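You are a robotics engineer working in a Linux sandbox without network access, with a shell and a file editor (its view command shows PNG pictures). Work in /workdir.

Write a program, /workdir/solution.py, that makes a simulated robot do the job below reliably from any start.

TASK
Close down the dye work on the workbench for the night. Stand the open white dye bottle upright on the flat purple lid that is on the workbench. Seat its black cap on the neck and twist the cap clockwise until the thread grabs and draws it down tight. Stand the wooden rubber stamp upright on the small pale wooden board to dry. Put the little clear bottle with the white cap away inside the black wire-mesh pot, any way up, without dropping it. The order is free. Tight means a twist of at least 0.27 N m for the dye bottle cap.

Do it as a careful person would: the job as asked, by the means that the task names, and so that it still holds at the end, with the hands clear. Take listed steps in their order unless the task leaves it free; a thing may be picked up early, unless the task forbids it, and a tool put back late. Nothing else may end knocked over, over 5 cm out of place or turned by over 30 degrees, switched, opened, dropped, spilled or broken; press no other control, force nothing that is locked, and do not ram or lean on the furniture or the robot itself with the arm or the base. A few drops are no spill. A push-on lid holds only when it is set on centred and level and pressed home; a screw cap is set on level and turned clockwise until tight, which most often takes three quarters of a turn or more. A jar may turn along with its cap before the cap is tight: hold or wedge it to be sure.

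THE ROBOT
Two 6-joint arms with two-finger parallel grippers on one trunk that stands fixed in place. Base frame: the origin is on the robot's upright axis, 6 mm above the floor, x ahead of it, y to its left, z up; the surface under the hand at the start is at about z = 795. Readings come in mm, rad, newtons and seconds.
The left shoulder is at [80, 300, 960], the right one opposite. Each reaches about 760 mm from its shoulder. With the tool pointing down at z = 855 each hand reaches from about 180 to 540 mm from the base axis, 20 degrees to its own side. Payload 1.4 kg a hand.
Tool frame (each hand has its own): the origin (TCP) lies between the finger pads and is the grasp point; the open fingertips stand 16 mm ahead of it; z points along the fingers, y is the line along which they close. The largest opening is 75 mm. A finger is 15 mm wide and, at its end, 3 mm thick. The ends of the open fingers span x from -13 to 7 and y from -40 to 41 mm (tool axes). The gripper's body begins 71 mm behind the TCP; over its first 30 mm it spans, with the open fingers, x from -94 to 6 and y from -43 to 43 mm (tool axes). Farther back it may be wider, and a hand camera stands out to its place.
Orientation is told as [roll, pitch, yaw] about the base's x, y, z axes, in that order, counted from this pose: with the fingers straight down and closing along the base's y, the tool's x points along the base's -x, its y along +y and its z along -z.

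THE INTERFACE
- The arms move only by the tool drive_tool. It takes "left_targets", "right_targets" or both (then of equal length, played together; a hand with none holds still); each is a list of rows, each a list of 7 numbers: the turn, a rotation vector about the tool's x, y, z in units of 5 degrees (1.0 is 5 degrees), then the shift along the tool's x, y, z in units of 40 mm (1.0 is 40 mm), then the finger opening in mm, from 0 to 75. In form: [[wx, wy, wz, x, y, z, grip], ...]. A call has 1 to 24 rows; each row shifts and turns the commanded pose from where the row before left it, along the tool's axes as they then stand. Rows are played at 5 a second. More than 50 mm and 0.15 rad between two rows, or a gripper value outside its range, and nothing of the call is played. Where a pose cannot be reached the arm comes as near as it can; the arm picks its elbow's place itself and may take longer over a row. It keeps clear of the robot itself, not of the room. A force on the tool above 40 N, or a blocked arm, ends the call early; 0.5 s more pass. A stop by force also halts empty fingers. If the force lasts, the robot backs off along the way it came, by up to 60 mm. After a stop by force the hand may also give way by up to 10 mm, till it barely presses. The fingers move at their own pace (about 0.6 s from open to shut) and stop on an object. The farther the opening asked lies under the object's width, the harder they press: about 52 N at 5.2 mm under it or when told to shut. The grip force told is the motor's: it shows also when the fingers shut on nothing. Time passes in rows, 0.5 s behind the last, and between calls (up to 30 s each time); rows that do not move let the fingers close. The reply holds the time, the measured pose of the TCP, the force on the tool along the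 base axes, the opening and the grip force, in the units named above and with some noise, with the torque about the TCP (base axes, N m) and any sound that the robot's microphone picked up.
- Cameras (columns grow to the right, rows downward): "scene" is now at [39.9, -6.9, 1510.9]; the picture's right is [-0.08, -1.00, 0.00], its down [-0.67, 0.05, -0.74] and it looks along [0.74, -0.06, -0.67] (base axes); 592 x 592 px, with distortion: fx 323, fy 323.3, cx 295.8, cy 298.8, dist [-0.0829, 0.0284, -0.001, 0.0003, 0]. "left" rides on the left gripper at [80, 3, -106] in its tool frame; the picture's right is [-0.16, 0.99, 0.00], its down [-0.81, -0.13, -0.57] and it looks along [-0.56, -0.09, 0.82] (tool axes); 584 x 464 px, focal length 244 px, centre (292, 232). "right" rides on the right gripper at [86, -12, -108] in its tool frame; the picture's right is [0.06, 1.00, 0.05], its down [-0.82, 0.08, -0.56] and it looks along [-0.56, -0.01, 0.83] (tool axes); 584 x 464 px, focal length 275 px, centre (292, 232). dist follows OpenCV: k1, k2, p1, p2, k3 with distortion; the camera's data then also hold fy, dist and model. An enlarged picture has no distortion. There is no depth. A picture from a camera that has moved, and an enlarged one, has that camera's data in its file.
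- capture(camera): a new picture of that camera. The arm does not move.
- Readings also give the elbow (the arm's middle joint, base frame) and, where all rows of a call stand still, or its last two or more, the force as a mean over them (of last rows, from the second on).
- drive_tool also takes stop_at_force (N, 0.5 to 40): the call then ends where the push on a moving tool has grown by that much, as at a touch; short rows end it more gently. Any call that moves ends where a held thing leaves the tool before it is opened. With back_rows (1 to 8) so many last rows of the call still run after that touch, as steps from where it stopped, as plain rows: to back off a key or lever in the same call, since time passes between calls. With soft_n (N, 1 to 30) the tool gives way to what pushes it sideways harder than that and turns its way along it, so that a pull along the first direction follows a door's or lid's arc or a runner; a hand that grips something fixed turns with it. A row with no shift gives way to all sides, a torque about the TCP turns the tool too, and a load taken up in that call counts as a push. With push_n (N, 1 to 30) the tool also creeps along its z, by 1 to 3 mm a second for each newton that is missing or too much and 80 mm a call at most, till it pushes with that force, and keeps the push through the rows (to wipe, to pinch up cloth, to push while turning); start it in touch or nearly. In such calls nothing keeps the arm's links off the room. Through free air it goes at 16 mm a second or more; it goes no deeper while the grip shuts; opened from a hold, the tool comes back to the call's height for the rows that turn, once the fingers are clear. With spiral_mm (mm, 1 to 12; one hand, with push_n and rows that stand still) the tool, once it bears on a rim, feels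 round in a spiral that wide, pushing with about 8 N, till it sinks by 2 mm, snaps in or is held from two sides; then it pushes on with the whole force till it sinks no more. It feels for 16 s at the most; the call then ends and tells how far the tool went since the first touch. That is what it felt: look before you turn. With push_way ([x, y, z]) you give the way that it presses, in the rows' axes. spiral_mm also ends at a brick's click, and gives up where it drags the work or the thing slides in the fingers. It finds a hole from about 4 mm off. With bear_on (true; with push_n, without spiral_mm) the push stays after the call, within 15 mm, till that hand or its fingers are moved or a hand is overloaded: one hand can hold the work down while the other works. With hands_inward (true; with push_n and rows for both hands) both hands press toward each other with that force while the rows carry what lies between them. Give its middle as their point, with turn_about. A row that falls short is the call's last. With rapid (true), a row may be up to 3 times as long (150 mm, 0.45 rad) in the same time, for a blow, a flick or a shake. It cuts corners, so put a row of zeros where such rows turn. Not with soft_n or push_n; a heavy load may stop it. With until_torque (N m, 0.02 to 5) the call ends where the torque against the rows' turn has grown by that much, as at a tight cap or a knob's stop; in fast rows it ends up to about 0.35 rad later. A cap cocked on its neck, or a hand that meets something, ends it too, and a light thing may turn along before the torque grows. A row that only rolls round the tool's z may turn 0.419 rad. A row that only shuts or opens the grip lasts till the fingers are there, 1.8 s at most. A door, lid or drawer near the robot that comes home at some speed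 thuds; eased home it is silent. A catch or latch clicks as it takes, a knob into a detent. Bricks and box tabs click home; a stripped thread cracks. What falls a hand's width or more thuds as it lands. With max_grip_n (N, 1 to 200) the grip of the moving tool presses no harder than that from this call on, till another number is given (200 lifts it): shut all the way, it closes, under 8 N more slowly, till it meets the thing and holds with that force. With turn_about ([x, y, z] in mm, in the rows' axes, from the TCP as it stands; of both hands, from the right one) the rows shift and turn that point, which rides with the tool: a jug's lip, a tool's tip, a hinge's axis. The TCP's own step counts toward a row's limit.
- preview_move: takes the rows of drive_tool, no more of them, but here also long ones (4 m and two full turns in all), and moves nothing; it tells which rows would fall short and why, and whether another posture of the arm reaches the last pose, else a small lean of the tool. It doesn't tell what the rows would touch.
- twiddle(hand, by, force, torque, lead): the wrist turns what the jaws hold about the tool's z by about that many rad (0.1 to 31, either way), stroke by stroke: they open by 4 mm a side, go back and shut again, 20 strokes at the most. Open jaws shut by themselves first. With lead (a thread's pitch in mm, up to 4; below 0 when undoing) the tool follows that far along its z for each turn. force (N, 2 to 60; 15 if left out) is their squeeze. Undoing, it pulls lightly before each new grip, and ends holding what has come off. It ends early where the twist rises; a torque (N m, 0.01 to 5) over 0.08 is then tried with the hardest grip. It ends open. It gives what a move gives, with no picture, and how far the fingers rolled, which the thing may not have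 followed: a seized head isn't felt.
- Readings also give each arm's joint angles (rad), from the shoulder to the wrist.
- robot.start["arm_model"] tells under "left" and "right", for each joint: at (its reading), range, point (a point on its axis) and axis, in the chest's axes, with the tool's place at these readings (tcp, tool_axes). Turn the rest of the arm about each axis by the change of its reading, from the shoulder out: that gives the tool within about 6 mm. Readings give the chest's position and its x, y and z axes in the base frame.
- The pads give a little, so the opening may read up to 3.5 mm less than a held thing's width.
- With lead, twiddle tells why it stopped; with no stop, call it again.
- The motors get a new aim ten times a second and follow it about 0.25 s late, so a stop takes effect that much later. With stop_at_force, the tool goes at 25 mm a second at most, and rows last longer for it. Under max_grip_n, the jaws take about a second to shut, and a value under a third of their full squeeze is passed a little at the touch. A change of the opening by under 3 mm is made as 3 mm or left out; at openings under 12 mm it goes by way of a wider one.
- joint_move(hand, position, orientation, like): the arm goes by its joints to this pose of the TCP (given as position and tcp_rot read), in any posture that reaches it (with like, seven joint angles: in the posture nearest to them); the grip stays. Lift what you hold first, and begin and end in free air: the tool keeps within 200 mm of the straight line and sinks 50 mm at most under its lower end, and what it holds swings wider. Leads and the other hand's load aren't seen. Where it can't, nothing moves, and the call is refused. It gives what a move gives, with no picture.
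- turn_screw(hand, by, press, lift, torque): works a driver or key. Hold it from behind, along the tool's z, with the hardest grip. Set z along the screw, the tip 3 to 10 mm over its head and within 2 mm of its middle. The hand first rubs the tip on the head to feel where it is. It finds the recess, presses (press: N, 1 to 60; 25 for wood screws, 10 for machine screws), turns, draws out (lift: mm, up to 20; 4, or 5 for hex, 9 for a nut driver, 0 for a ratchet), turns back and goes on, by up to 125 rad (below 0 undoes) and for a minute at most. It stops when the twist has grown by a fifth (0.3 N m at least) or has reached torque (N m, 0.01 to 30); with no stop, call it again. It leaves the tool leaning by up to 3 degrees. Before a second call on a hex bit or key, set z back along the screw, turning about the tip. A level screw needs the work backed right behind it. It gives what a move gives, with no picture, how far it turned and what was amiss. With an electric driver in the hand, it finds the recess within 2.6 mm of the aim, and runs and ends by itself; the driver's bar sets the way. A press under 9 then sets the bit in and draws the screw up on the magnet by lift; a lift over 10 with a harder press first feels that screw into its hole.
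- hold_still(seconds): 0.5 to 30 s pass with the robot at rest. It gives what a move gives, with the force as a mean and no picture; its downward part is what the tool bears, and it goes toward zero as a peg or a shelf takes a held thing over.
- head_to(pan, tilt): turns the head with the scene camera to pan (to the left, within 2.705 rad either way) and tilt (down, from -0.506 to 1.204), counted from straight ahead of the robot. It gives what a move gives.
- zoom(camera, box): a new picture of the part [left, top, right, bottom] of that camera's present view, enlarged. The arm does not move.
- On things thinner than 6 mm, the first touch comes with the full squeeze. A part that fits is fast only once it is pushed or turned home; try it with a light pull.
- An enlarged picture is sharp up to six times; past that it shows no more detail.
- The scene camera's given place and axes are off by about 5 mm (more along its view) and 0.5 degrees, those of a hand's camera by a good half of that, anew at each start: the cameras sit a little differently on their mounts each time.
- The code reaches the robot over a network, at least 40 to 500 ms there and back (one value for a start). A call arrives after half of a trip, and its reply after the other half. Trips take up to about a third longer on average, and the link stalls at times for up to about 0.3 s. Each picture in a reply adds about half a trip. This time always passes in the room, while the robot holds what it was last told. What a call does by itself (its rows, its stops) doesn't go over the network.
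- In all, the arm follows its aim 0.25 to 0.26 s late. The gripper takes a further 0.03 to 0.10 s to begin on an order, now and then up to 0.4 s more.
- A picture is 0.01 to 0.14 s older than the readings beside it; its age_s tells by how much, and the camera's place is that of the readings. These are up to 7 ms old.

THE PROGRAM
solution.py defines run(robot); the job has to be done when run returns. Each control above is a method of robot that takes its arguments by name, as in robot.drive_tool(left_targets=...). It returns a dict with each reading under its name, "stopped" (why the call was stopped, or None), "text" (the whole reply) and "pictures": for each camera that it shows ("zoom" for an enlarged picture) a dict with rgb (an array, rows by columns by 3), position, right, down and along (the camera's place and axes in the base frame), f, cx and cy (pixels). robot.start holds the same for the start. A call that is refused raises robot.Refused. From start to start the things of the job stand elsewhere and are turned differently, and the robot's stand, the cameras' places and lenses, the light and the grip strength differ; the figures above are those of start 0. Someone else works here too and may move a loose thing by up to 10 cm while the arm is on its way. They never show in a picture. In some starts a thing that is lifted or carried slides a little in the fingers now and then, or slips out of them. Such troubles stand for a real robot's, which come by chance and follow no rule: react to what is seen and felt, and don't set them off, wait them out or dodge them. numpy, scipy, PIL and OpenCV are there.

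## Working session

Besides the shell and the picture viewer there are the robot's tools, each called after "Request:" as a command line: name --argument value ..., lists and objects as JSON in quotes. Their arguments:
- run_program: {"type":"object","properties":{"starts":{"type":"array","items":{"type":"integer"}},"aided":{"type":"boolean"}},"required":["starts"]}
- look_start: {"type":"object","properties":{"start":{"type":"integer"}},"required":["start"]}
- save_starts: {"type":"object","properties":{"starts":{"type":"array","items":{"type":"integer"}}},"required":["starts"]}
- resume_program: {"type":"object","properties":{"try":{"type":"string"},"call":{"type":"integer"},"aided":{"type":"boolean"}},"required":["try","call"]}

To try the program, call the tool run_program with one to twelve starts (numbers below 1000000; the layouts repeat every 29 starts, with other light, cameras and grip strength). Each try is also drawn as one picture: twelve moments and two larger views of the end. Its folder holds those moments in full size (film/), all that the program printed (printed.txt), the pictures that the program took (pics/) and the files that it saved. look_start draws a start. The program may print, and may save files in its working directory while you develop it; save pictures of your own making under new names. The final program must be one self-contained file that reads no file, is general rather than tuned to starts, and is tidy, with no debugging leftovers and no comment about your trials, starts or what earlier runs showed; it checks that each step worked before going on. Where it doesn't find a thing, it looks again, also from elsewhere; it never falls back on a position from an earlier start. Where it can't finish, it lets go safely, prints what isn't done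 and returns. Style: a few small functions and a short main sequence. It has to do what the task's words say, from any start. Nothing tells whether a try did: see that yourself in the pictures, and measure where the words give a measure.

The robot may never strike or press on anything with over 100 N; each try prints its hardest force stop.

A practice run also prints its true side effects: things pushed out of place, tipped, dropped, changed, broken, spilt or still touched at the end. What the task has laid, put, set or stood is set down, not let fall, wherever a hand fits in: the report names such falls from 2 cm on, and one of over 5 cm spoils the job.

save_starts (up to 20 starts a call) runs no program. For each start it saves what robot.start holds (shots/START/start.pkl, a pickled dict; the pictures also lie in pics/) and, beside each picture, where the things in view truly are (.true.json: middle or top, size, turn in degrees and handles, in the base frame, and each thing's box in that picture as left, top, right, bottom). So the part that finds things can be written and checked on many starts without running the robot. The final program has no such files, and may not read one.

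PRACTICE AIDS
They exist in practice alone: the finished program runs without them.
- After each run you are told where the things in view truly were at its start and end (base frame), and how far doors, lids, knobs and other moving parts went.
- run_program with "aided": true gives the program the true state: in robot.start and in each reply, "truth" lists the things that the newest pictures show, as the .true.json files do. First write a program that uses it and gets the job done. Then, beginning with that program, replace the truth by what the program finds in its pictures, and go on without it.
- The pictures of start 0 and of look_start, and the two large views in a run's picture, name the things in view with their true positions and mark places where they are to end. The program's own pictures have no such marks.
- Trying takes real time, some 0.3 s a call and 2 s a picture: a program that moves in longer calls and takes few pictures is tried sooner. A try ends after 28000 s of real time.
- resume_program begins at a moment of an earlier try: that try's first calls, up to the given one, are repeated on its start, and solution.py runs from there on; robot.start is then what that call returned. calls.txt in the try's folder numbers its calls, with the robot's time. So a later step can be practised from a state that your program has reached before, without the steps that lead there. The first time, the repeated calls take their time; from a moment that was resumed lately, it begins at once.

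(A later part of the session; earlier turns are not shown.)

```bash
cd /workdir; cat $(ls -d runs/* | tail -1)/log.txt | cut -c1-260
```

```text
  #1 t4.2 l n18 [234.8  93.9 966.8] [ -0.3 -71.9 -49.6] F [3.1 1.  2.1] T [0.04, 0.06, -0.04] g 74.9 0.0  
  #2 t8.3 r n18 [235.3 -95.3 966.3] [  0.7 -71.7  49. ] F [1.5 0.4 1.4] T [-0.05, 0.08, -0.01] g 74.9 0.0  
  #3 capture scene clear[729, 253, 869] y-104.0 t0 pot[593, -400, 843] y-153.0 t0 dye[655, -167, 865] y178.0 t0 lid[549, -62, 804] y80.0 t0 stamp[566, 117, 833] y-135.0 t0 board[693, 32, 799] y-10.0 t0 cap[581, -191, 802] y19.0 t0
  #4 t10.6 l n8 [ 326.8  127.5 1032.9] [  0.  -34.9 -33. ] F [-2.9  1.4 -2.9] T [-0.01, -0.04, -0.02] g 74.9 0.0  
  #5 capture left
cal 0.58 [ 0.   0.3 -0.3] [-5.  -0.3  1.5]
  #6 t13.6 l n8 [239.   94.6 966.5] [ -0.3 -72.4 -49.2] F [ 0.5 -0.1  1.8] T [0.04, 0.05, 0.06] g 74.9 0.0  
  #7 t16.0 r n9 [ 352.6 -174.1 1031.5] [  0.2 -35.3  23.5] F [-2.1 -0.8 -1.5] T [-0.03, -0.05, 0.06] g 74.9 0.1  
  #8 capture right
cal 0.69 [ 0.6  1.8 -4.1] [-1.1  0.9 -0.8]
  #9 t19.2 r n9 [234.  -94.8 965.4] [ 13.6 -73.   36.4] F [ 3.  -0.4  1.5] T [-0.06, 0.01, 0.06] g 74.9 0.1  
  #10 t23.2 r n17 [ 589.  -183.4  947.5] [  6.2 -54.1   5.9] F [1.2 0.  2. ] T [-0.06, 0.06, 0.02] g 74.9 0.0  
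  #11 capture right
look dye 0.65 [ 1.4 -3.4  6.4] [-2.5  4.3 -7.2]
  #12 t25.5 r n7 [ 655.1 -169.9  890. ] [  6.2 -54.    5.9] F [-5.8 -0.4  0.2] T [0.01, -0.05, -0.03] g 74.9 0.0  
  #13 t26.5 r n2 [ 656.8 -170.9  886.4] [  6.2 -53.8   5.8] F [-5.9 -0.7  0.6] T [-0.01, 0.01, -0.04] g 74.9 0.1  
  #14 capture right
  #15 t29.0 r n4 [ 657.1 -171.2  885.7] [  6.4 -53.7   5.7] F [-4.1  0.5  0.3] T [-0.08, 0.01, -0.05] g 54.0 30.2 {'max_grip_n': 35} 
  #16 capture right dye[655, -169, 866] y178.0 t0
  #17 t30.7 r n5 [ 645.7 -172.6  901.9] [  5.6 -48.9   6.3] F [-2.4  0.  -5.1] T [0.03, -0.12, 0.0] g 54.0 30.2  
  #18 capture right dye[642, -172, 881] y178.0 t5
  #19 t33.4 r n10 [543.1 -71.6 911.5] [  5.5 -49.2  19.6] F [ 2.1  0.8 -1.7] T [-0.02, 0.09, -0.04] g 54.0 30.2  
  #20 capture right dye[541, -74, 892] y-169.0 t4 lid[518, -21, 804] y67.0 t0
look lid 0.19 [-27.5   6.1 -10.2] [25.  -1.8  3. ]
  #21 t35.0 r n4 [525.4 -64.  905.4] [  5.2 -52.7  19.7] F [ 6.5  3.3 -0.9] T [-0.08, 0.05, 0.01] g 54.0 29.7  
  #22 t35.9 r n2 [523.3 -60.8 905.3] [  4.9 -52.7  19.8] F [ 2.1 -0.6 -1.8] T [-0.03, 0.06, 0.05] g 54.0 30.1  
  #23 t36.9 r n2 [521.9 -60.2 905.3] [  4.8 -52.   19.9] F [-0.7 -2.2 -3.5] T [0.0, -0.12, 0.04] g 54.0 30.7  
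  #24 t37.9 r n2 [520.6 -61.1 905.8] [  4.7 -51.2  20.1] F [-0.7  0.4 -5.7] T [0.02, -0.11, 0.03] g 54.0 30.2  
  #25 t38.8 r n2 [519.1 -62.2 906.2] [  4.5 -50.2  20.2] F [-3.6 -2.1 -3.8] T [0.02, -0.14, -0.02] g 54.0 30.0  
  #26 t39.8 r n2 [523.9 -60.4 914.9] [  4.6 -50.6  20.1] F [-8.8 -3.9 -2.5] T [0.05, -0.11, -0.03] g 54.0 30.0  
  #27 t40.8 r n2 [523.5 -59.6 912.4] [  4.6 -50.4  20.1] F [-3.  -1.4 -1. ] T [-0.06, 0.0, 0.0] g 54.0 30.1  
  #28 t41.8 r n2 [524.  -59.5 910. ] [  4.6 -50.3  20.2] F [-5.3 -2.4 -0.5] T [-0.03, -0.01, 0.0] g 54.0 30.2  
  #29 t42.7 r n2 [525.4 -58.6 908.1] [  4.6 -50.7  20.1] F [ 0.2 -0.8  0.1] T [-0.04, 0.0, -0.03] g 54.0 30.1  
  #30 t43.7 r n2 [526.  -58.  905.3] [  4.7 -51.   20.1] F [0.1 0.3 0.2] T [-0.05, 0.03, -0.01] g 54.0 29.5  
  #31 capture right dye[525, -62, 886] y-169.0 t2
  #32 t44.8 r n2 [527.8 -57.3 904.9] [  4.8 -51.6  19.9] F [ 0.7 -1.1  1.1] T [-0.05, 0.04, 0.0] g 54.0 29.6  
  #33 capture right dye[527, -60, 886] y-169.0 t2
  #34 t45.9 r n2 [529.2 -56.2 904.7] [  5.  -52.1  19.9] F [-2.8 -1.   1.5] T [-0.03, 0.09, 0.03] g 54.0 30.0  
  #35 capture right dye[529, -60, 886] y-169.0 t1
  #36 t46.9 r n2 [531.  -55.3 904.4] [  5.2 -52.9  19.7] F [ 0.7 -0.7  0.7] T [-0.11, 0.11, 0.02] g 54.0 30.2  
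  #37 capture right dye[531, -58, 886] y-169.0 t1
  #38 t48.0 r n2 [532.6 -54.4 904.5] [  5.4 -53.4  19.5] F [-0.3  0.1  2.7] T [-0.08, 0.14, 0.01] g 54.0 30.1  
  #39 capture right dye[533, -57, 886] y-169.0 t1
  #40 t49.7 r n4 [533.9 -53.5 904.7] [  5.6 -54.   19.2] F [ 0.4 -0.1  2.2] T [-0.04, 0.07, 0.02] g 74.9 0.1 {'max_grip_n': 200} 
  #41 capture right dye[533, -58, 885] y-169.0 t0
  #42 t51.8 r n7 [464.  -90.1 956.9] [  5.6 -54.   19.3] F [4.1 1.2 1. ] T [0.0, -0.07, -0.01] g 74.9 0.2  
  #43 capture right
0.67 [558.9 -58.5 823.5]
  #44 t54.5 r n9 [ 530.3 -191.1  855.6] [  4.1 -41.1   6.4] F [-6.8 -2.3  1.2] T [-0.03, 0.05, 0.03] g 74.9 0.0  
  #45 t56.1 r n4 [ 531.  -191.8  856.4] [  4.1 -41.2   6.4] F [-4.3 -0.7  0.4] T [0.01, 0.06, -0.02] g 54.7 0.0 {'max_grip_n': 200} 
  #46 capture right
look cap 0.85 [28.9 -4.1  7.6] [-3.9  2.2 -4.6]
  #47 t58.0 r n6 [ 577.3 -193.9  828.4] [  3.9 -41.7   6.4] F [-4.5 -0.7  0.9] T [-0.03, 0.03, -0.02] g 54.7 0.1  
  #48 t59.0 r n2 [ 582.3 -193.3  827.2] [  3.9 -42.    6.3] F [-5.7 -0.4  1.1] T [-0.01, -0.01, -0.04] g 54.7 0.1  
  #49 t60.0 r n2 [ 582.5 -193.6  826.8] [  3.9 -42.    6.3] F [-3.8 -0.7  0.6] T [-0.02, 0.07, -0.03] g 54.7 0.0  
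  #50 capture right
look cap 0.83 [-0.5 -1.8  1.4] [-3.5  4.  -6.1]
  #51 t61.3 r n3 [ 582.3 -194.3  822.8] [  3.9 -42.5   6.3] F [-0.3 -0.1  1.2] T [0.0, 0.12, -0.09] g 54.7 0.1  
  #52 t62.2 r n2 [ 580.2 -195.1  815.8] [  3.9 -42.3   6.3] F [-0.5  0.8  2.3] T [-0.02, 0.07, -0.03] g 54.7 0.0  
  #53 capture right
  #54 t64.7 r n4 [ 580.7 -194.6  815.4] [  4.3 -42.6   6.3] F [-4.2 -1.1  2. ] T [0.05, -0.07, 0.02] g 32.0 31.5 {'max_grip_n': 30} 
  #55 capture right cap[581, -193, 802] y19.0 t0
  #56 t66.2 r n4 [ 576.7 -195.2  837. ] [  4.2 -40.9   6.4] F [-0.8  0.4 -2.2] T [0.0, -0.06, -0.02] g 32.0 31.8  
  #57 capture right cap[577, -194, 823] y19.0 t2
  #58 t69.3 l n12 [523.3  16.5 927.9] [ -0.1 -70.  -61.8] F [-3.7  2.1  0.6] T [0.03, 0.05, 0.02] g 74.9 0.0  
  #59 capture left
look dye 0.7 [-29.2  -3.9  -3.5] [24.2  3.6  5. ]
  #60 t71.6 l n7 [532.4 -59.9 884.7] [  1.2 -70.  -63.2] F [-4.   2.7  2. ] T [0.02, 0.03, -0.06] g 74.9 0.0  
  #61 t72.6 l n2 [535.6 -61.6 884.7] [  1.6 -70.2 -63.6] F [-6.9  4.5  2.8] T [0.0, -0.06, 0.01] g 74.9 0.0  
  #62 capture left
  #63 t74.2 l n4 [535.  -62.2 885.2] [  1.2 -70.2 -63.3] F [-4.2  2.5  2.2] T [0.0, 0.07, 0.03] g 52.2 51.8 {'max_grip_n': 200} 
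  #64 capture left dye[534, -57, 885] y-169.0 t0
  #65 t79.1 r n21 [ 534.3 -111.  1001.7] [  4.  -42.   54.1] F [-7.7 -1.6 -3.8] T [-0.03, -0.03, -0.08] g 32.0 31.1  
  #66 t80.9 r n6 [ 560.6  -65.7 1002.8] [  3.6 -42.3  55.1] F [-11.9  -4.2  -4.6] T [0.09, -0.1, 0.06] g 32.0 30.9  
  #67 t81.9 r n2 [559.4 -66.2 997.6] [  4.2 -41.8  54.7] F [4.8 0.5 2.6] T [0.02, 0.1, 0.07] g 32.0 31.2  
  #68 capture right cap[562, -66, 982] y67.0 t2
  #69 capture left
  #70 capture scene
  #71 zoom scene
STATE [[[0.0004, 0.0046, -0.0056], [24.2, 3.6, 5.0], [536.7, -64.18, 882.57], [1.0258, 1.6969, -0.715]], [[0.0109, 0.0323, -0.0707], [-3.5, 4.0, -6.1], [560.12, -66.31, 994.82], [-1.1665, 2.1869, 0.5131]]] [558.8678827475322, -58.52357925212673, 823.5394082292
```

```bash
cd /workdir/dev && ls -la && cat p1_geometry.py p2_shapes.py p3_view.py
```

```text
total 100
drwxr-xr-x 2 agent agent 4096 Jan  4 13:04 .
drwxr-xr-x 7 agent agent 4096 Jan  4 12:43 ..
-rw-r--r-- 1 agent agent  184 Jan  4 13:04 build.py
-rw-r--r-- 1 agent agent  853 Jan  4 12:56 data.py
-rw-r--r-- 1 agent agent 1514 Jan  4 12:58 dbg.py
-rw-r--r-- 1 agent agent 1749 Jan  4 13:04 devlog.py
-rw-r--r-- 1 agent agent 3613 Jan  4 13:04 exp1.py
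-rw-r--r-- 1 agent agent 1271 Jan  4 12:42 kin.py
-rw-r--r-- 1 agent agent 3412 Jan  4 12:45 lib0.py
-rw-r--r-- 1 agent agent  783 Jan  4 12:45 mont.py
-rw-r--r-- 1 agent agent 1252 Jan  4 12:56 p1_geometry.py
-rw-r--r-- 1 agent agent 4001 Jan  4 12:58 p2_shapes.py
-rw-r--r-- 1 agent agent 4357 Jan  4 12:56 p3_view.py
-rw-r--r-- 1 agent agent 3950 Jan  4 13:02 p4_survey.py
-rw-r--r-- 1 agent agent 8031 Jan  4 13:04 p5_hand.py
-rw-r--r-- 1 agent agent  932 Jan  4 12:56 t1.py
-rw-r--r-- 1 agent agent  612 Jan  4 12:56 t2.py
-rw-r--r-- 1 agent agent 4426 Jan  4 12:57 t3.py
-rw-r--r-- 1 agent agent  672 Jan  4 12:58 t4.py
-rw-r--r-- 1 agent agent  878 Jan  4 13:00 t5.py
-rw-r--r-- 1 agent agent 1610 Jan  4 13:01 t6.py
-rw-r--r-- 1 agent agent 1056 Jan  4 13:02 t7.py
from collections import namedtuple

import cv2
import numpy as np
from scipy.spatial.transform import Rotation

rad = np.radians
UP = np.array([0.0, 0.0, 1.0])


# ------------------------------------------------------------------ geometry
# Poses are 4 x 4 matrices, lengths are mm and angles rad.

def pose(place=(0, 0, 0), turn=(0, 0, 0)):
    """The pose at a place, turned by a rotation vector."""
    result = np.eye(4)
    result[:3, :3] = Rotation.from_rotvec(turn).as_matrix()
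    result[:3, 3] = place
    return result


def moved(by, points):
    return np.asarray(points, float) @ by[:3, :3].T + by[:3, 3]


def about(point, turn):
    """The motion that turns about a point."""
    return pose(point, turn) @ pose(-np.asarray(point, float))


def turn_of(motion):
    return Rotation.from_matrix(motion[:3, :3]).as_rotvec()


def unit(vectors):
    return vectors / (np.linalg.norm(vectors, axis=-1, keepdims=True) + 1e-9)


def heading(angle):
    return np.stack([np.cos(angle), np.sin(angle), np.zeros_like(angle)], -1)


def bearing(vector):
    return np.arctan2(vector[1], vector[0])


def grid(*spans):
    return np.stack(np.meshgrid(*spans, indexing="ij"), -1).reshape(-1, len(spans))


inv = np.linalg.inv
norm = np.linalg.norm
from p1_geometry import *  #dev


# -------------------------------------------------------------------- shapes

class Solid:
    """A profile of (height, radius) points swept round a point or a rectangle.

    lines: the heights at which a crease or a printed line runs round it.
    """

    def __init__(self, profile, half_sides=(0, 0), lines=()):
        levels = [np.array(profile[:1], float)]
        for a, b in zip(profile, profile[1:]):
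            levels.append(np.linspace(a, b, int(abs(b[0] - a[0]) / 3) + 2)[1:])
        height, radius = np.vstack(levels).T
        spine, self.outward = self.section(half_sides, radius.max())
        self.points = spine + radius[:, None, None] * self.outward + height[:, None, None] * UP
        self.middles = (self.points[1:] + self.points[:-1]) / 2
        self.normals = unit(np.diff(height)[:, None, None] * self.outward - np.diff(radius)[:, None, None] * UP)
        self.lined = np.isin(height[1:-1], lines)[:, None]

    @staticmethod
    def section(half_sides, radius):
        corners = np.array([[1, 1, 0], [-1, 1, 0], [-1, -1, 0], [1, -1, 0], [1, 1, 0]]) * [*half_sides, 0]
        spine, angles = [], []
        for k in range(4):
            arc = np.linspace(k, k + 1, int(radius * 0.6) + 1, endpoint=False)
            side = np.linspace(corners[k], corners[k + 1], int(norm(corners[k + 1] - corners[k]) / 4))
            spine += [corners[k]] * len(arc) + list(side)
            angles += list(arc) + [k + 1] * len(side)
        return np.array(spine), heading(np.array(angles) * np.pi / 2)

    def edges(self, eye):
        """Points of the outline and the lines that the eye sees, and the directions across them."""
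        facing = np.sum(self.normals * (eye - self.middles), -1)
        front = facing > 0
        ring = (front[1:] != front[:-1]) | (self.lined & front[1:])
        rims = self.points[1:-1]
        across_rims = np.cross(np.cross(UP, self.outward), eye - rims)
        flank = front != np.roll(front, 1, 1)
        share = (np.abs(facing) / (np.abs(facing - np.roll(facing, 1, 1)) + 1e-9))[..., None]
        flanks, across_flanks = (a + share * (np.roll(a, 1, 1) - a) for a in (self.middles, self.normals))
        return np.vstack([rims[ring], flanks[flank]]), np.vstack([across_rims[ring], across_flanks[flank]])


Kind = namedtuple("Kind", "solids height radius")
KINDS = {
    "dye": Kind([Solid([(0, 0), (0, 23.5), (1.4, 26.7), (4.6, 28.1), (25, 28.1), (78, 28.1), (91, 28.1), (102, 28),
                        (109, 26.8), (116, 24.5), (122, 19), (126.5, 13.4), (142, 13.4), (142, 0)],
                       lines=(25, 78, 91, 126.5, 142))], 142, 28),
    "clear": Kind([Solid([(0, 0), (0, 16), (2, 21.5), (7, 23), (25, 23), (48, 21.6), (65, 21.6), (85, 23.3),
                          (112, 23.3), (120, 21.6), (126, 16.5), (131, 11.7), (139.5, 11.7), (139.5, 14.2),
                          (152, 14.2), (152, 0)], lines=(152,))], 152, 24),
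    "cap": Kind([Solid([(0, 0), (0, 16.1), (14.3, 16.1), (14.3, 0)], lines=(14.3,))], 15, 17),
    "pot": Kind([Solid([(0, 0), (0, 39), (8.5, 39.6), (8.5, 0)]), Solid([(30, 39.5), (80, 39.5)]),
                 Solid([(92.5, 38), (92.5, 40.3), (98, 40.3), (98, 38), (92.5, 38), (92.5, 40.3)])], 98, 41),
    "stamp": Kind([Solid([(5, 0), (5, 3), (15.5, 3), (15.5, 0)], (27.9, 12.3)),
                   Solid([(22, 8.5), (34, 7), (45, 10.3), (55, 14.7), (62, 15.8), (68, 14.8), (73, 11.4), (76.5, 7),
                          (78, 0)])], 78, 35),
    "lid": Kind([Solid([(0, 0), (0, 6), (8, 6), (19, 3), (19, 0)], (52.8, 43), lines=(19,))], 20, 75),
    "board": Kind([Solid([(0, 0), (0, 1), (8.8, 1), (8.8, 0)], (28.9, 53.9), lines=(8.8,))], 9, 63),
}


def outline(name, at, eye):
    """The edge points of a thing at a pose, and the directions across them."""
    parts = [solid.edges(moved(inv(at), eye)) for solid in KINDS[name].solids]
    points, across = (np.vstack(part) for part in zip(*parts))
    return moved(at, points), across @ at[:3, :3].T
from p2_shapes import *  #dev


# ------------------------------------------------------------------ pictures

class View:
    """A picture with its camera, to which shapes are fitted."""

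    def __init__(self, picture):
        self.rgb = picture["rgb"]
        self.eye = np.array(picture["position"], float)
        self.axes = np.array([picture["right"], picture["down"], picture["along"]], float)
        self.focal = picture["f"]
        self.centre = np.array([picture["cx"], picture["cy"]]) - 0.5
        self.shade = np.log(cv2.GaussianBlur(self.rgb.astype(np.float32), (0, 0), 0.8) + 25)
        slope_u, slope_v = (cv2.Scharr(self.shade, -1, *order, scale=1 / 32) for order in ((1, 0), (0, 1)))
        self.slopes = np.dstack([np.sum(slope_u ** 2 - slope_v ** 2, -1), np.sum(2 * slope_u * slope_v, -1),
                                 np.sum(slope_u ** 2 + slope_v ** 2, -1)])
        self.open = np.ones(self.rgb.shape[:2], np.float32)

    def pixels(self, points):
        seen = (np.asarray(points, float) - self.eye) @ self.axes.T
        return self.centre + self.focal * seen[..., :2] / np.maximum(seen[..., 2:], 1.0)

    def on_level(self, pixels, height):
        """Where the rays through the pixels meet a level plane."""
        rays = (np.asarray(pixels) - self.centre) / self.focal @ self.axes[:2] + self.axes[2]
        return self.eye + rays * (height - self.eye[2]) / rays[..., 2:]

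    @staticmethod
    def sample(image, pixels):
        return cv2.remap(image, np.clip(pixels, -9, 9999).astype(np.float32), None, cv2.INTER_LINEAR)

    def edge_strength(self, pixels, across):
        """How steeply the picture changes at the pixels, as far as it does so in the given directions."""
        double_cos, double_sin, power = np.moveaxis(self.sample(self.slopes, pixels), -1, 0)
        u, v = across[..., 0], across[..., 1]
        agreement = ((u * u - v * v) * double_cos + 2 * u * v * double_sin) / (power + 1e-9)
        return np.sqrt(power) * np.maximum(agreement, 0) ** 4 * self.sample(self.open, pixels)

    def outlines(self, things):
        points, across = (np.vstack(part) for part in zip(*(outline(*thing, self.eye) for thing in things.items())))
        return points, unit(across @ self.axes[:2].T)

    def match(self, things, shifts):
        """For each shift of the things, the share of their outline that lies on edges."""
        points, across = self.outlines(things)
        pixels = self.pixels(points + shifts[:, None])
        strength = self.edge_strength(pixels, across)
        seen = self.sample(self.open, pixels).sum(1)
        return np.sum(strength / (strength + 0.03), 1) / np.maximum(seen, 0.5 * len(points))

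    def fit(self, things, pivot, play, reaches=(4, 4, 3, 3, 2, 2, 1.5, 1.5, 1.2, 1.2)):
        """The motion that lays the things' outlines on the picture's edges.

        play: how far it is expected to turn about the pivot and to shift, along the base axes.
        """
        state = np.zeros(6)
        for reach in reaches:
            motion = pose(state[3:]) @ about(pivot, state[:3])
            points, across = self.outlines({name: motion @ at for name, at in things.items()})
            pixels = self.pixels(points)
            steps = np.arange(-3 * reach, 3 * reach + 0.1, 0.5)
            strength = self.edge_strength(pixels[:, None] + steps[:, None] * across[:, None], across[:, None])
            left, middle, right = strength[:, :-2], strength[:, 1:-1], strength[:, 2:]
            peaks = steps[1:-1] + 0.25 * (right - left) / np.maximum(2 * middle - left - right, 1e-9)
            odds = (middle > left) * (middle >= right) * middle ** 2 / (middle ** 2 + 0.04 ** 2)
            odds = odds * np.exp(-0.5 * (steps[1:-1] / reach) ** 2)
            miss = np.sum(odds * peaks, 1) / (odds.sum(1) + 1e-9)
            weight = odds.sum(1) / (odds.sum(1) + 0.3) / (2 * reach) ** 2
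            nudges = [np.cross(axis, points - pivot - state[3:]) for axis in np.eye(3)] + list(np.eye(3))
            effect = np.stack([np.sum((self.pixels(points + 1e-3 * n) - pixels) * across, 1) for n in nudges], 1)
            effect *= 1e3 * play
            wanted = miss + effect @ (state / play)
            state = play * np.linalg.solve(effect.T * weight @ effect + np.eye(6), effect.T @ (weight * wanted))
        return pose(state[3:]) @ about(pivot, state[:3])
```

```bash
cd /workdir/dev && cat p4_survey.py p5_hand.py devlog.py exp1.py build.py
```

```text
from p3_view import *  #dev


# -------------------------------------------------------------------- survey

def disc(radius, height, rim=False):
    ring = heading(np.arange(24) * np.pi / 12) * radius
    return (ring if rim else np.vstack([ring, ring[::2] * 0.6, ring[::6] * 0.2])) + height * UP


# Each thing's colour, the points that show it from above, and the turn after which it looks the same.
BADGES = {"dye": ("white", disc(18, 108), 0), "clear": ("white", disc(11, 151), 0), "cap": ("dark", disc(13, 10), 0),
          "pot": ("dark", disc(39, 95, rim=True), 0), "stamp": ("orange", disc(12, 60), np.pi),
          "lid": ("purple", disc(40, 19), np.pi), "board": ("pale", disc(25, 9), np.pi)}
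STANDING = np.array([1e-4, 1e-4, 0.1, 12, 12, 12])
STILL = np.zeros((1, 3))


def top_view(tiles, level):
    """Joins pictures of the head camera into one that looks straight down, 1 px a mm at that level."""
    eye, ahead = tiles[0].eye, heading(bearing(tiles[0].axes[2]))
    camera = dict(position=eye, right=np.cross(ahead, UP), down=-ahead, along=-UP, f=eye[2] - level, cx=750, cy=1150)
    rgb, filled = np.zeros((860, 1500, 3)), np.zeros((860, 1500), bool)
    points = View(dict(camera, rgb=rgb[:9, :9])).on_level(np.indices(filled.shape)[::-1].transpose(1, 2, 0), level)
    for tile in tiles:
        pixels = tile.pixels(points)
        part, inside = tile.sample(tile.rgb, pixels), tile.sample(tile.open, pixels) > 0.999
        shared = inside & filled
        rgb[inside] = part[inside] * (rgb[shared].sum(0) + 1) / (part[shared].sum(0) + 1)
        filled |= inside
    view = View(dict(camera, rgb=rgb))
    view.open = cv2.erode(filled.astype(np.float32), np.ones((7, 7)))
    return view


def colours(view):
    """Masks of the colours in a top view, judged against the bench's wood."""
    shade = view.shade[view.open > 0]
    warmth = shade[:, 0] - shade[:, 2]
    low, high = np.percentile(warmth, [50, 90])
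    red, green, blue = np.moveaxis(view.shade - np.median(shade[(warmth > low) & (warmth < high)], 0), -1, 0)
    light, cool, tint = (red + green + blue) / 3, blue - red, green - (red + blue) / 2
    masks = {"white": (light > 0.15) & (cool > 0.08), "dark": (light < -0.3) & (cool > 0.05), "purple": tint < -0.25,
             "orange": (light > -0.3) & (cool < -0.13), "pale": (light > 0.1) & (cool < 0.12) & (tint > -0.1),
             "wood": (light > -0.5) & (light < 0.2) & (np.abs(cool - 0.02) < 0.2) & (np.abs(tint) < 0.1)}
    return {name: mask * view.open for name, mask in masks.items()}


def best_fit(view, name, places, yaws, tries=4):
    """The best match and pose of an upright thing near one of the places."""
    cells = np.unique(np.floor(places[:, :2] / 50), axis=0, return_inverse=True)[1].ravel()
    starts = []
    for cell in np.unique(cells):
        group = places[cells == cell]
        middle = group.mean(0)
        scores = np.array([view.match({name: pose(middle, yaw * UP)}, group - middle) for yaw in yaws])
        turn, place = np.unravel_index(scores.argmax(), scores.shape)
        starts.append((scores.max(), pose(group[place], yaws[turn] * UP)))
    starts.sort(key=lambda start: -start[0])
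    fits = [view.fit({name: at}, at[:3, 3], STANDING) @ at for _, at in starts[:tries]]
    return max([(view.match({name: at}, STILL)[0], at) for at in fits] + [(0, None)], key=lambda fit: fit[0])


def search(view, masks, name, places):
    """The best match and pose of a thing among the places that show its colour."""
    colour, badge, period = BADGES[name]
    for points, share in ((badge[:24:6], 0.45), (badge, 0.7)):
        shown = [view.sample(masks[colour], view.pixels(part[:, None] + points)).mean(1)
                 for part in np.array_split(places, len(places) // 20000 + 1) if len(part)]
        places = places[np.concatenate(shown + [[]]) > share]
    return best_fit(view, name, places, np.arange(0, period + 0.01, rad(6))) if len(places) else (0, None)
from p4_survey import *  #dev


# --------------------------------------------------------------------- hands
# A stance is [x, y, z, yaw, lean]: the fingers close level, head along yaw and lean out from straight down.

FINGERS_DOWN = np.diag([-1.0, 1.0, -1.0, 1.0])
OPEN = 75.0


class Setback(Exception):
    """A step did not go as it should."""


def stance(place, yaw=0.0, lean=0.0):
    return np.array([*place, yaw, lean], float)


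def raised(stances, by):
    return stances + np.multiply.outer(by, stance(UP))


def poses_of(stances):
    stances = np.atleast_2d(stances)
    poses = np.tile(np.eye(4), (len(stances), 1, 1))
    poses[:, :3, :3] = Rotation.from_euler("ZY", stances[:, 3:] * [1, -1]).as_matrix()
    poses[:, :3, 3] = stances[:, :3]
    return poses @ FINGERS_DOWN


def finger(opening, side):
    """Points on the edges of a finger, in the tool's axes."""
    tip = np.array([[6, 0, 16], [6, 3, 16], [-9, 0, 16], [-9, 3, 16]])
    root = np.array([[6, 0, -64], [6, 26, -64], [-85, 0, -64], [-85, 26, -64]])
    return (np.linspace(tip, root, 5).reshape(-1, 3) + [0, opening / 2, 0]) * [1, side, 1]


PALM = grid(np.linspace(-94, 6, 5), np.linspace(-44, 44, 5), [-62, -97])
WRIST = np.vstack([grid([-15, -44], [-29, 0, 29], [-125, -155]), grid([0, -44], [-45, 0, 45], [-200, -240, -280])])


class Hand:
    """An arm with its gripper and camera. twist and shift take its read pose to its true one."""

    def __init__(self, robot, side):
        self.robot, self.side, self.reply = robot, side, robot.start
        axis, shoulder = np.array(robot.start["arm_model"][side]["point"][:2]) + robot.start["chest position"]
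        self.base = np.array([*axis[:2], shoulder[2]])
        self.read = self.aim = self.reading()
        self.twist, self.shift = np.eye(4), np.zeros(3)
        self.grip = OPEN
        self.mount = inv(self.read) @ self.camera_pose(robot.start["pictures"][side])
        inward = -np.sign(self.base[1]) * rad(50)
        self.rest = stance(self.base + 270 * heading(inward) + 5 * UP, inward, rad(72))

    def told(self, what):
        return np.array(self.reply[f"{self.side}_{what}"])

    def reading(self):
        return pose(self.told("position"), Rotation.from_euler("xyz", self.told("tcp_rot")).as_rotvec()) @ FINGERS_DOWN

    @staticmethod
    def camera_pose(picture):
        return np.vstack([np.column_stack([picture[k] for k in ("right", "down", "along", "position")]), [0, 0, 0, 1]])

    @property
    def at(self):
        return pose(self.shift) @ self.read @ self.twist

    @property
    def now(self):
        ahead = np.cross(self.at[:3, 1], UP)
        return stance(self.at[:3, 3], bearing(ahead), np.arctan2(self.at[:3, 2] @ ahead, -self.at[2, 2]))

    def correct(self, seen):
        """Takes note that the hand's camera saw the world displaced by that motion."""
        true = inv(seen) @ self.at
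        self.twist = pose(turn=turn_of(inv(self.read) @ true))
        self.shift = true[:3, 3] - self.read[:3, 3]

    def view(self):
        """A new picture of the hand's camera, with the gripper masked out."""
        picture = self.robot.capture(camera=self.side)["pictures"][self.side]
        read = self.camera_pose(picture) @ inv(self.mount)
        self.read = pose(read[:3, 3], turn_of(read))
        view = View(dict(picture, **dict(zip(("right", "down", "along", "position"), (self.at @ self.mount)[:3].T))))
        for part in (finger(self.told("opening"), 1), finger(self.told("opening"), -1), PALM):
            cv2.fillConvexPoly(view.open, cv2.convexHull(view.pixels(moved(self.at, part)).astype(np.int32)), 0)
        view.open = cv2.erode(view.open, np.ones((7, 7)))
        return view

    def body(self, opening):
        """Points on the hand and its camera, in the tool's axes."""
        camera = moved(self.mount, grid([-12, 12], [-12, 12], [-30, -5]))
        stalk = np.linspace(camera.mean(0), camera.mean(0) * [0, 0, 1], 5)
        return np.vstack([finger(opening, 1), finger(opening, -1), PALM, WRIST, camera, stalk])

    def joint_room(self, stances):
        """For each stance, roughly how many mm the arm has to spare before a joint's limit."""
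        x, _, z, tcp = np.moveaxis((poses_of(stances) @ inv(self.twist))[:, :3], -1, 0)
        wrist = tcp - self.shift - 44 * x - 166 * z - self.base
        out = unit(wrist * [1, 1, 0])
        across = np.cross(UP, out)
        pitch = np.arctan2(z[:, 2], np.sum(z * out, 1))
        far, high = np.sum(wrist * out, 1) - 20 - 74 * np.cos(pitch), wrist[:, 2] - 74 * np.sin(pitch)
        span = np.hypot(far, high)
        forearm = np.arctan2(high, far) - np.arccos(np.clip((252 ** 2 + span ** 2 - 264 ** 2) / (504 * span), -1, 1))
        roll = np.arccos(np.clip(np.sum(unit(np.cross(across, z)) * x, 1), -1, 1))
        angles = [1.53 - np.abs(forearm - pitch - 0.24), 1.4 - np.abs(np.arcsin(np.sum(z * across, 1))), 2.05 - roll]
        return np.min([516 - span, span - 60, *(200 * angle for angle in angles)], 0)

    def path(self, corners, pace=1.0):
        """Stances a row apart through the corners, on arcs round the arm's base."""
        polar = np.array([[np.hypot(*(s[:2] - self.base[:2])), bearing(s[:3] - self.base), *s[2:]] for s in corners])
        legs = []
        for a, b in zip(polar, polar[1:]):
            rows = max(norm((b - a)[:3] * [1, max(a[0], b[0]), 1]) / 36, norm((b - a)[3:]) / 0.11) / pace
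            legs.append(np.linspace(a, b, int(rows) + 2)[1:])
        polar = np.vstack(legs)
        return np.column_stack([self.base[:2] + polar[:, :1] * heading(polar[:, 1])[:, :2], polar[:, 2:]])

    def play(self, aims, **options):
        """Commands the read poses one after the other. Returns why the arm stopped short, if it did."""
        for first in range(0, len(aims), 24):
            rows = []
            for aim in aims[first:first + 24]:
                step, self.aim = inv(self.aim) @ aim, aim
                rows.append([*(turn_of(step) / rad(5)).tolist(), *(step[:3, 3] / 40).tolist(), float(self.grip)])
            self.reply = self.robot.drive_tool(**{f"{self.side}_targets": rows}, **options)
            self.read = self.reading()
            if self.reply["stopped"]:
                self.aim = self.read
                return self.reply["stopped"]
        return None

    def move(self, *corners, pace=1.0, **options):
        """Goes through the stances. Returns why the arm stopped short, if it did."""
        aims = pose(-self.shift) @ poses_of(np.vstack([self.now, self.path([self.now, *corners], pace)])) @ inv(self.twist)
        lead = inv(aims[0]) @ self.aim
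        count = int(max(norm(lead[:3, 3]) / 10, norm(turn_of(lead)) / 0.035)) + 1
        aims = [*aims[1:], *[aims[-1]] * max(1, count + 1 - len(aims))]
        fades = np.clip(1 - np.arange(1, len(aims) + 1) / count, 0, 1)
        return self.play([aim @ pose(lead[:3, 3] * fade, turn_of(lead) * fade) for aim, fade in zip(aims, fades)], **options)

    def nudge(self, shift=(0, 0, 0), turn=(0, 0, 0), rows=1, **options):
        """Shifts and turns the command along the base axes, whatever it stands at."""
        aims = [pose(np.multiply(shift, k)) @ about(self.aim[:3, 3], np.multiply(turn, k)) @ self.aim
                for k in np.arange(1, rows + 1) / rows]
        return self.play(aims, **options)

    def go(self, *corners, pace=1.0, within=None):
        """Goes through the stances in free air and, if asked, makes up for the joints' lag."""
        stopped = self.move(*corners, pace=pace)
        for _ in range(6 if within else 0):
            miss = corners[-1][:3] - self.now[:3]
            if stopped or norm(miss) < within or norm(self.aim[:3, 3] - self.read[:3, 3]) > 30:
                break
            stopped = self.nudge(miss * 0.9, rows=2)
        if stopped:
            raise Setback(f"the {self.side} arm was stopped: {stopped}")

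    def jaws(self, opening, force=200):
        self.grip = opening
        self.play([self.aim] * 4, max_grip_n=force)
        return float(self.told("opening"))


# dev logging
_LOG = open("log.txt", "w")
np.set_printoptions(precision=1, suppress=True, linewidth=220)
_SHORT = {'small bottle':'clear','pen pot':'pot','dye bottle':'dye','roller box lid':'lid','dye bottle cap':'cap','rubber stamp':'stamp','test board':'board'}
def log(*a):
    print(*[round(float(x), 2) if isinstance(x, (float, np.floating)) else x for x in a], file=_LOG, flush=True)
class Spy:
    def __init__(s, robot): s._r = robot; s.start = robot.start; s.Refused = robot.Refused; s.n = 0; s.truth = {}; s.shown = {}
    def __getattr__(s, name):
        def call(**k):
            r = getattr(s._r, name)(**k); s.n += 1
            for h in ('left', 'right'):
                if h + '_targets' in k or k.get('hand') == h:
                    o = {a: b for a, b in k.items() if not a.endswith('targets')}
                    extra = [l for l in r['text'].split('\n') if not l.startswith(('left_', 'right_', 'time', 'chest', 'head', 'left joints', 'right joints'))]
                    log(f"  #{s.n} t{r['time']} {h[0]} n{len(k.get(h + '_targets', []))}", np.array(r[h + '_position']), np.degrees(r[h + '_tcp_rot']), 'F', np.array(r[h + '_contact_force']), 'T', r[h + '_torque'], 'g', r[h + '_opening'], r[h + '_finger_force'], o or '', extra or '')
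            if name in ('capture', 'zoom'):
                news = []
                for t in r.get('truth') or []:
                    n = _SHORT.get(t['name'])
                    if n:
                        s.truth[n] = t; d = f"{n}{[int(x) for x in t['centre']]} y{t.get('yaw')} t{t.get('tilt')}"
                        if s.shown.get(n) != d: s.shown[n] = d; news.append(d)
                log(f"  #{s.n} {name} {k['camera']}", *news)
            return r
        return call

def calibrate(hand, things, level):
    b = bearing(np.mean([a[:3,3] for a in things.values()],0)-hand.base)
    hand.go(stance(hand.base*[1,1,0]+320*heading(b)+(level+240)*UP,b,rad(35)))
    v=hand.view()
    pts,ac=v.outlines(things)
    g=rad(grid(np.arange(-10,10,.5),np.arange(-8,8,.5),np.arange(-7.5,8,1.5)))@v.axes
    px=v.pixels(np.einsum('kij,nj->kni',Rotation.from_rotvec(g).as_matrix(),pts[::5]-v.eye)+v.eye); st=v.edge_strength(px,ac[::5]); m=(st/(st+.03)).mean(1)
    D=about(v.eye,g[m.argmax()])
    for re in ((8,8,6,6,4,4,3,3),(3,2,2,1.5,1.5,1.2,1.2)):
        D=v.fit({n:D@a for n,a in things.items()},hand.at[:3,3],np.array([.05]*3+[8]*3),re)@D
    hand.correct(D); log('cal',v.match({n:D@a for n,a in things.items()},STILL)[0],np.degrees(turn_of(hand.twist)),hand.shift)
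    hand.go(hand.rest)
def spot(v,n,at,span=21,tilt=.01):
    sh=grid(*[np.arange(-span,span+.1,1.5)]*2,np.arange(-span,span+.1,7.))@v.axes
    m=v.match({n:at},sh); at=pose(sh[m.argmax()])@at
    at=v.fit({n:at},moved(at,UP*KINDS[n].height/2),np.array([tilt,tilt,.03,5,5,5]))@at
    return v.match({n:at},STILL)[0],at
def look(hand,things,n):
    v=hand.view(); sc,at=spot(v,n,things[n]); d=moved(at,UP*KINDS[n].height/2)-moved(things[n],UP*KINDS[n].height/2)
    hand.correct(pose(d)); log('look',n,sc,d,hand.shift); return v
def run(robot):
    robot=Spy(robot); L,R=Hand(robot,'left'),Hand(robot,'right')
    for h in (L,R): h.go(raised(h.now,90),h.rest)
    robot.capture(camera='scene'); T=dict(robot.truth); T.update({_SHORT[t['name']]:t for t in robot.start['truth'] if t['name'] in _SHORT})
    things={n:pose([*t['centre'][:2],t['foot_top_z'][0]],rad(t['yaw'])*UP) for n,t in T.items()}
    level=things['lid'][2,3]; P={n:a[:3,3] for n,a in things.items()}
    for h in (L,R): calibrate(h,things,level)
    b=bearing(P['dye']-R.base); g=stance(P['dye']+85*UP,b,rad(52)); pre=g+stance(-70*heading(b)+60*UP)
    R.go(raised(pre,80),pre); look(R,things,'dye'); R.go(g,pace=.5,within=2.5); R.view(); R.jaws(0,35); R.view()
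    R.go(raised(g,50),pace=.4); R.view()
    b=bearing(P['lid']-R.base); g=stance(P['lid']+105*UP,b,rad(52))
    R.go(raised(g,30),pace=.5); look(R,things,'lid'); R.go(raised(g,14),pace=.3,within=2.5)
    for i in range(7):
        R.nudge([0,0,-4],rows=2)
        if i>=2: R.view()
    R.jaws(75); R.view(); R.go(g+stance(-70*heading(b)+60*UP),pace=.5)
    things['dye']=pose(P['lid']+20*UP); sc,things['dye']=spot(R.view(),'dye',things['dye']); log(sc,things['dye'][:3,3])
    b=bearing(P['cap']-R.base); g=stance(P['cap']+15*UP-4*heading(b),b,rad(40)); pre=g+stance(-15*heading(b)+50*UP)
    R.go(raised(pre,120)-stance(60*heading(b)),pre); R.jaws(55); look(R,things,'cap'); R.go(raised(g,12),pace=.4,within=2); look(R,things,'cap')
    R.go(g,pace=.2,within=1.5); R.view(); R.jaws(0,30); R.view(); R.go(raised(g,30),pace=.4); v=R.view()
    D=things['dye'][:3,3]; g=stance(D+65*UP,rad(-62),rad(70)); pre=g+stance(-80*heading(g[3])+40*UP)
    L.go(raised(pre,80)-stance(60*heading(rad(-30))),pre); look(L,things,'dye'); L.go(g,pace=.5,within=2); L.view(); L.jaws(0); L.view()
    b=rad(60); g=stance(D+(142+15+12)*UP-4*heading(b),b,rad(40))
    R.go(raised(R.now,150),g-stance(50*heading(b)),pace=.6); R.go(g,pace=.3,within=2); R.view(); L.view()
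    c=View(robot.capture(camera='scene')['pictures']['scene']); u,w=c.pixels(D+130*UP).astype(int).tolist()
    robot.zoom(camera='scene',box=[u-70,w-70,u+70,w+70])
    log('STATE',[[np.round(turn_of(h.twist),4).tolist(),h.shift.round(1).tolist(),h.aim[:3,3].round(2).tolist(),np.round(turn_of(h.aim),4).tolist()] for h in (L,R)],D.tolist())
import sys,re
out=''
for f in sys.argv[1:]:
    out+=''.join(l for l in open('/workdir/dev/'+f) if '#dev' not in l)
open('/workdir/solution.py','w').write(out)
compile(out,'s','exec')
```

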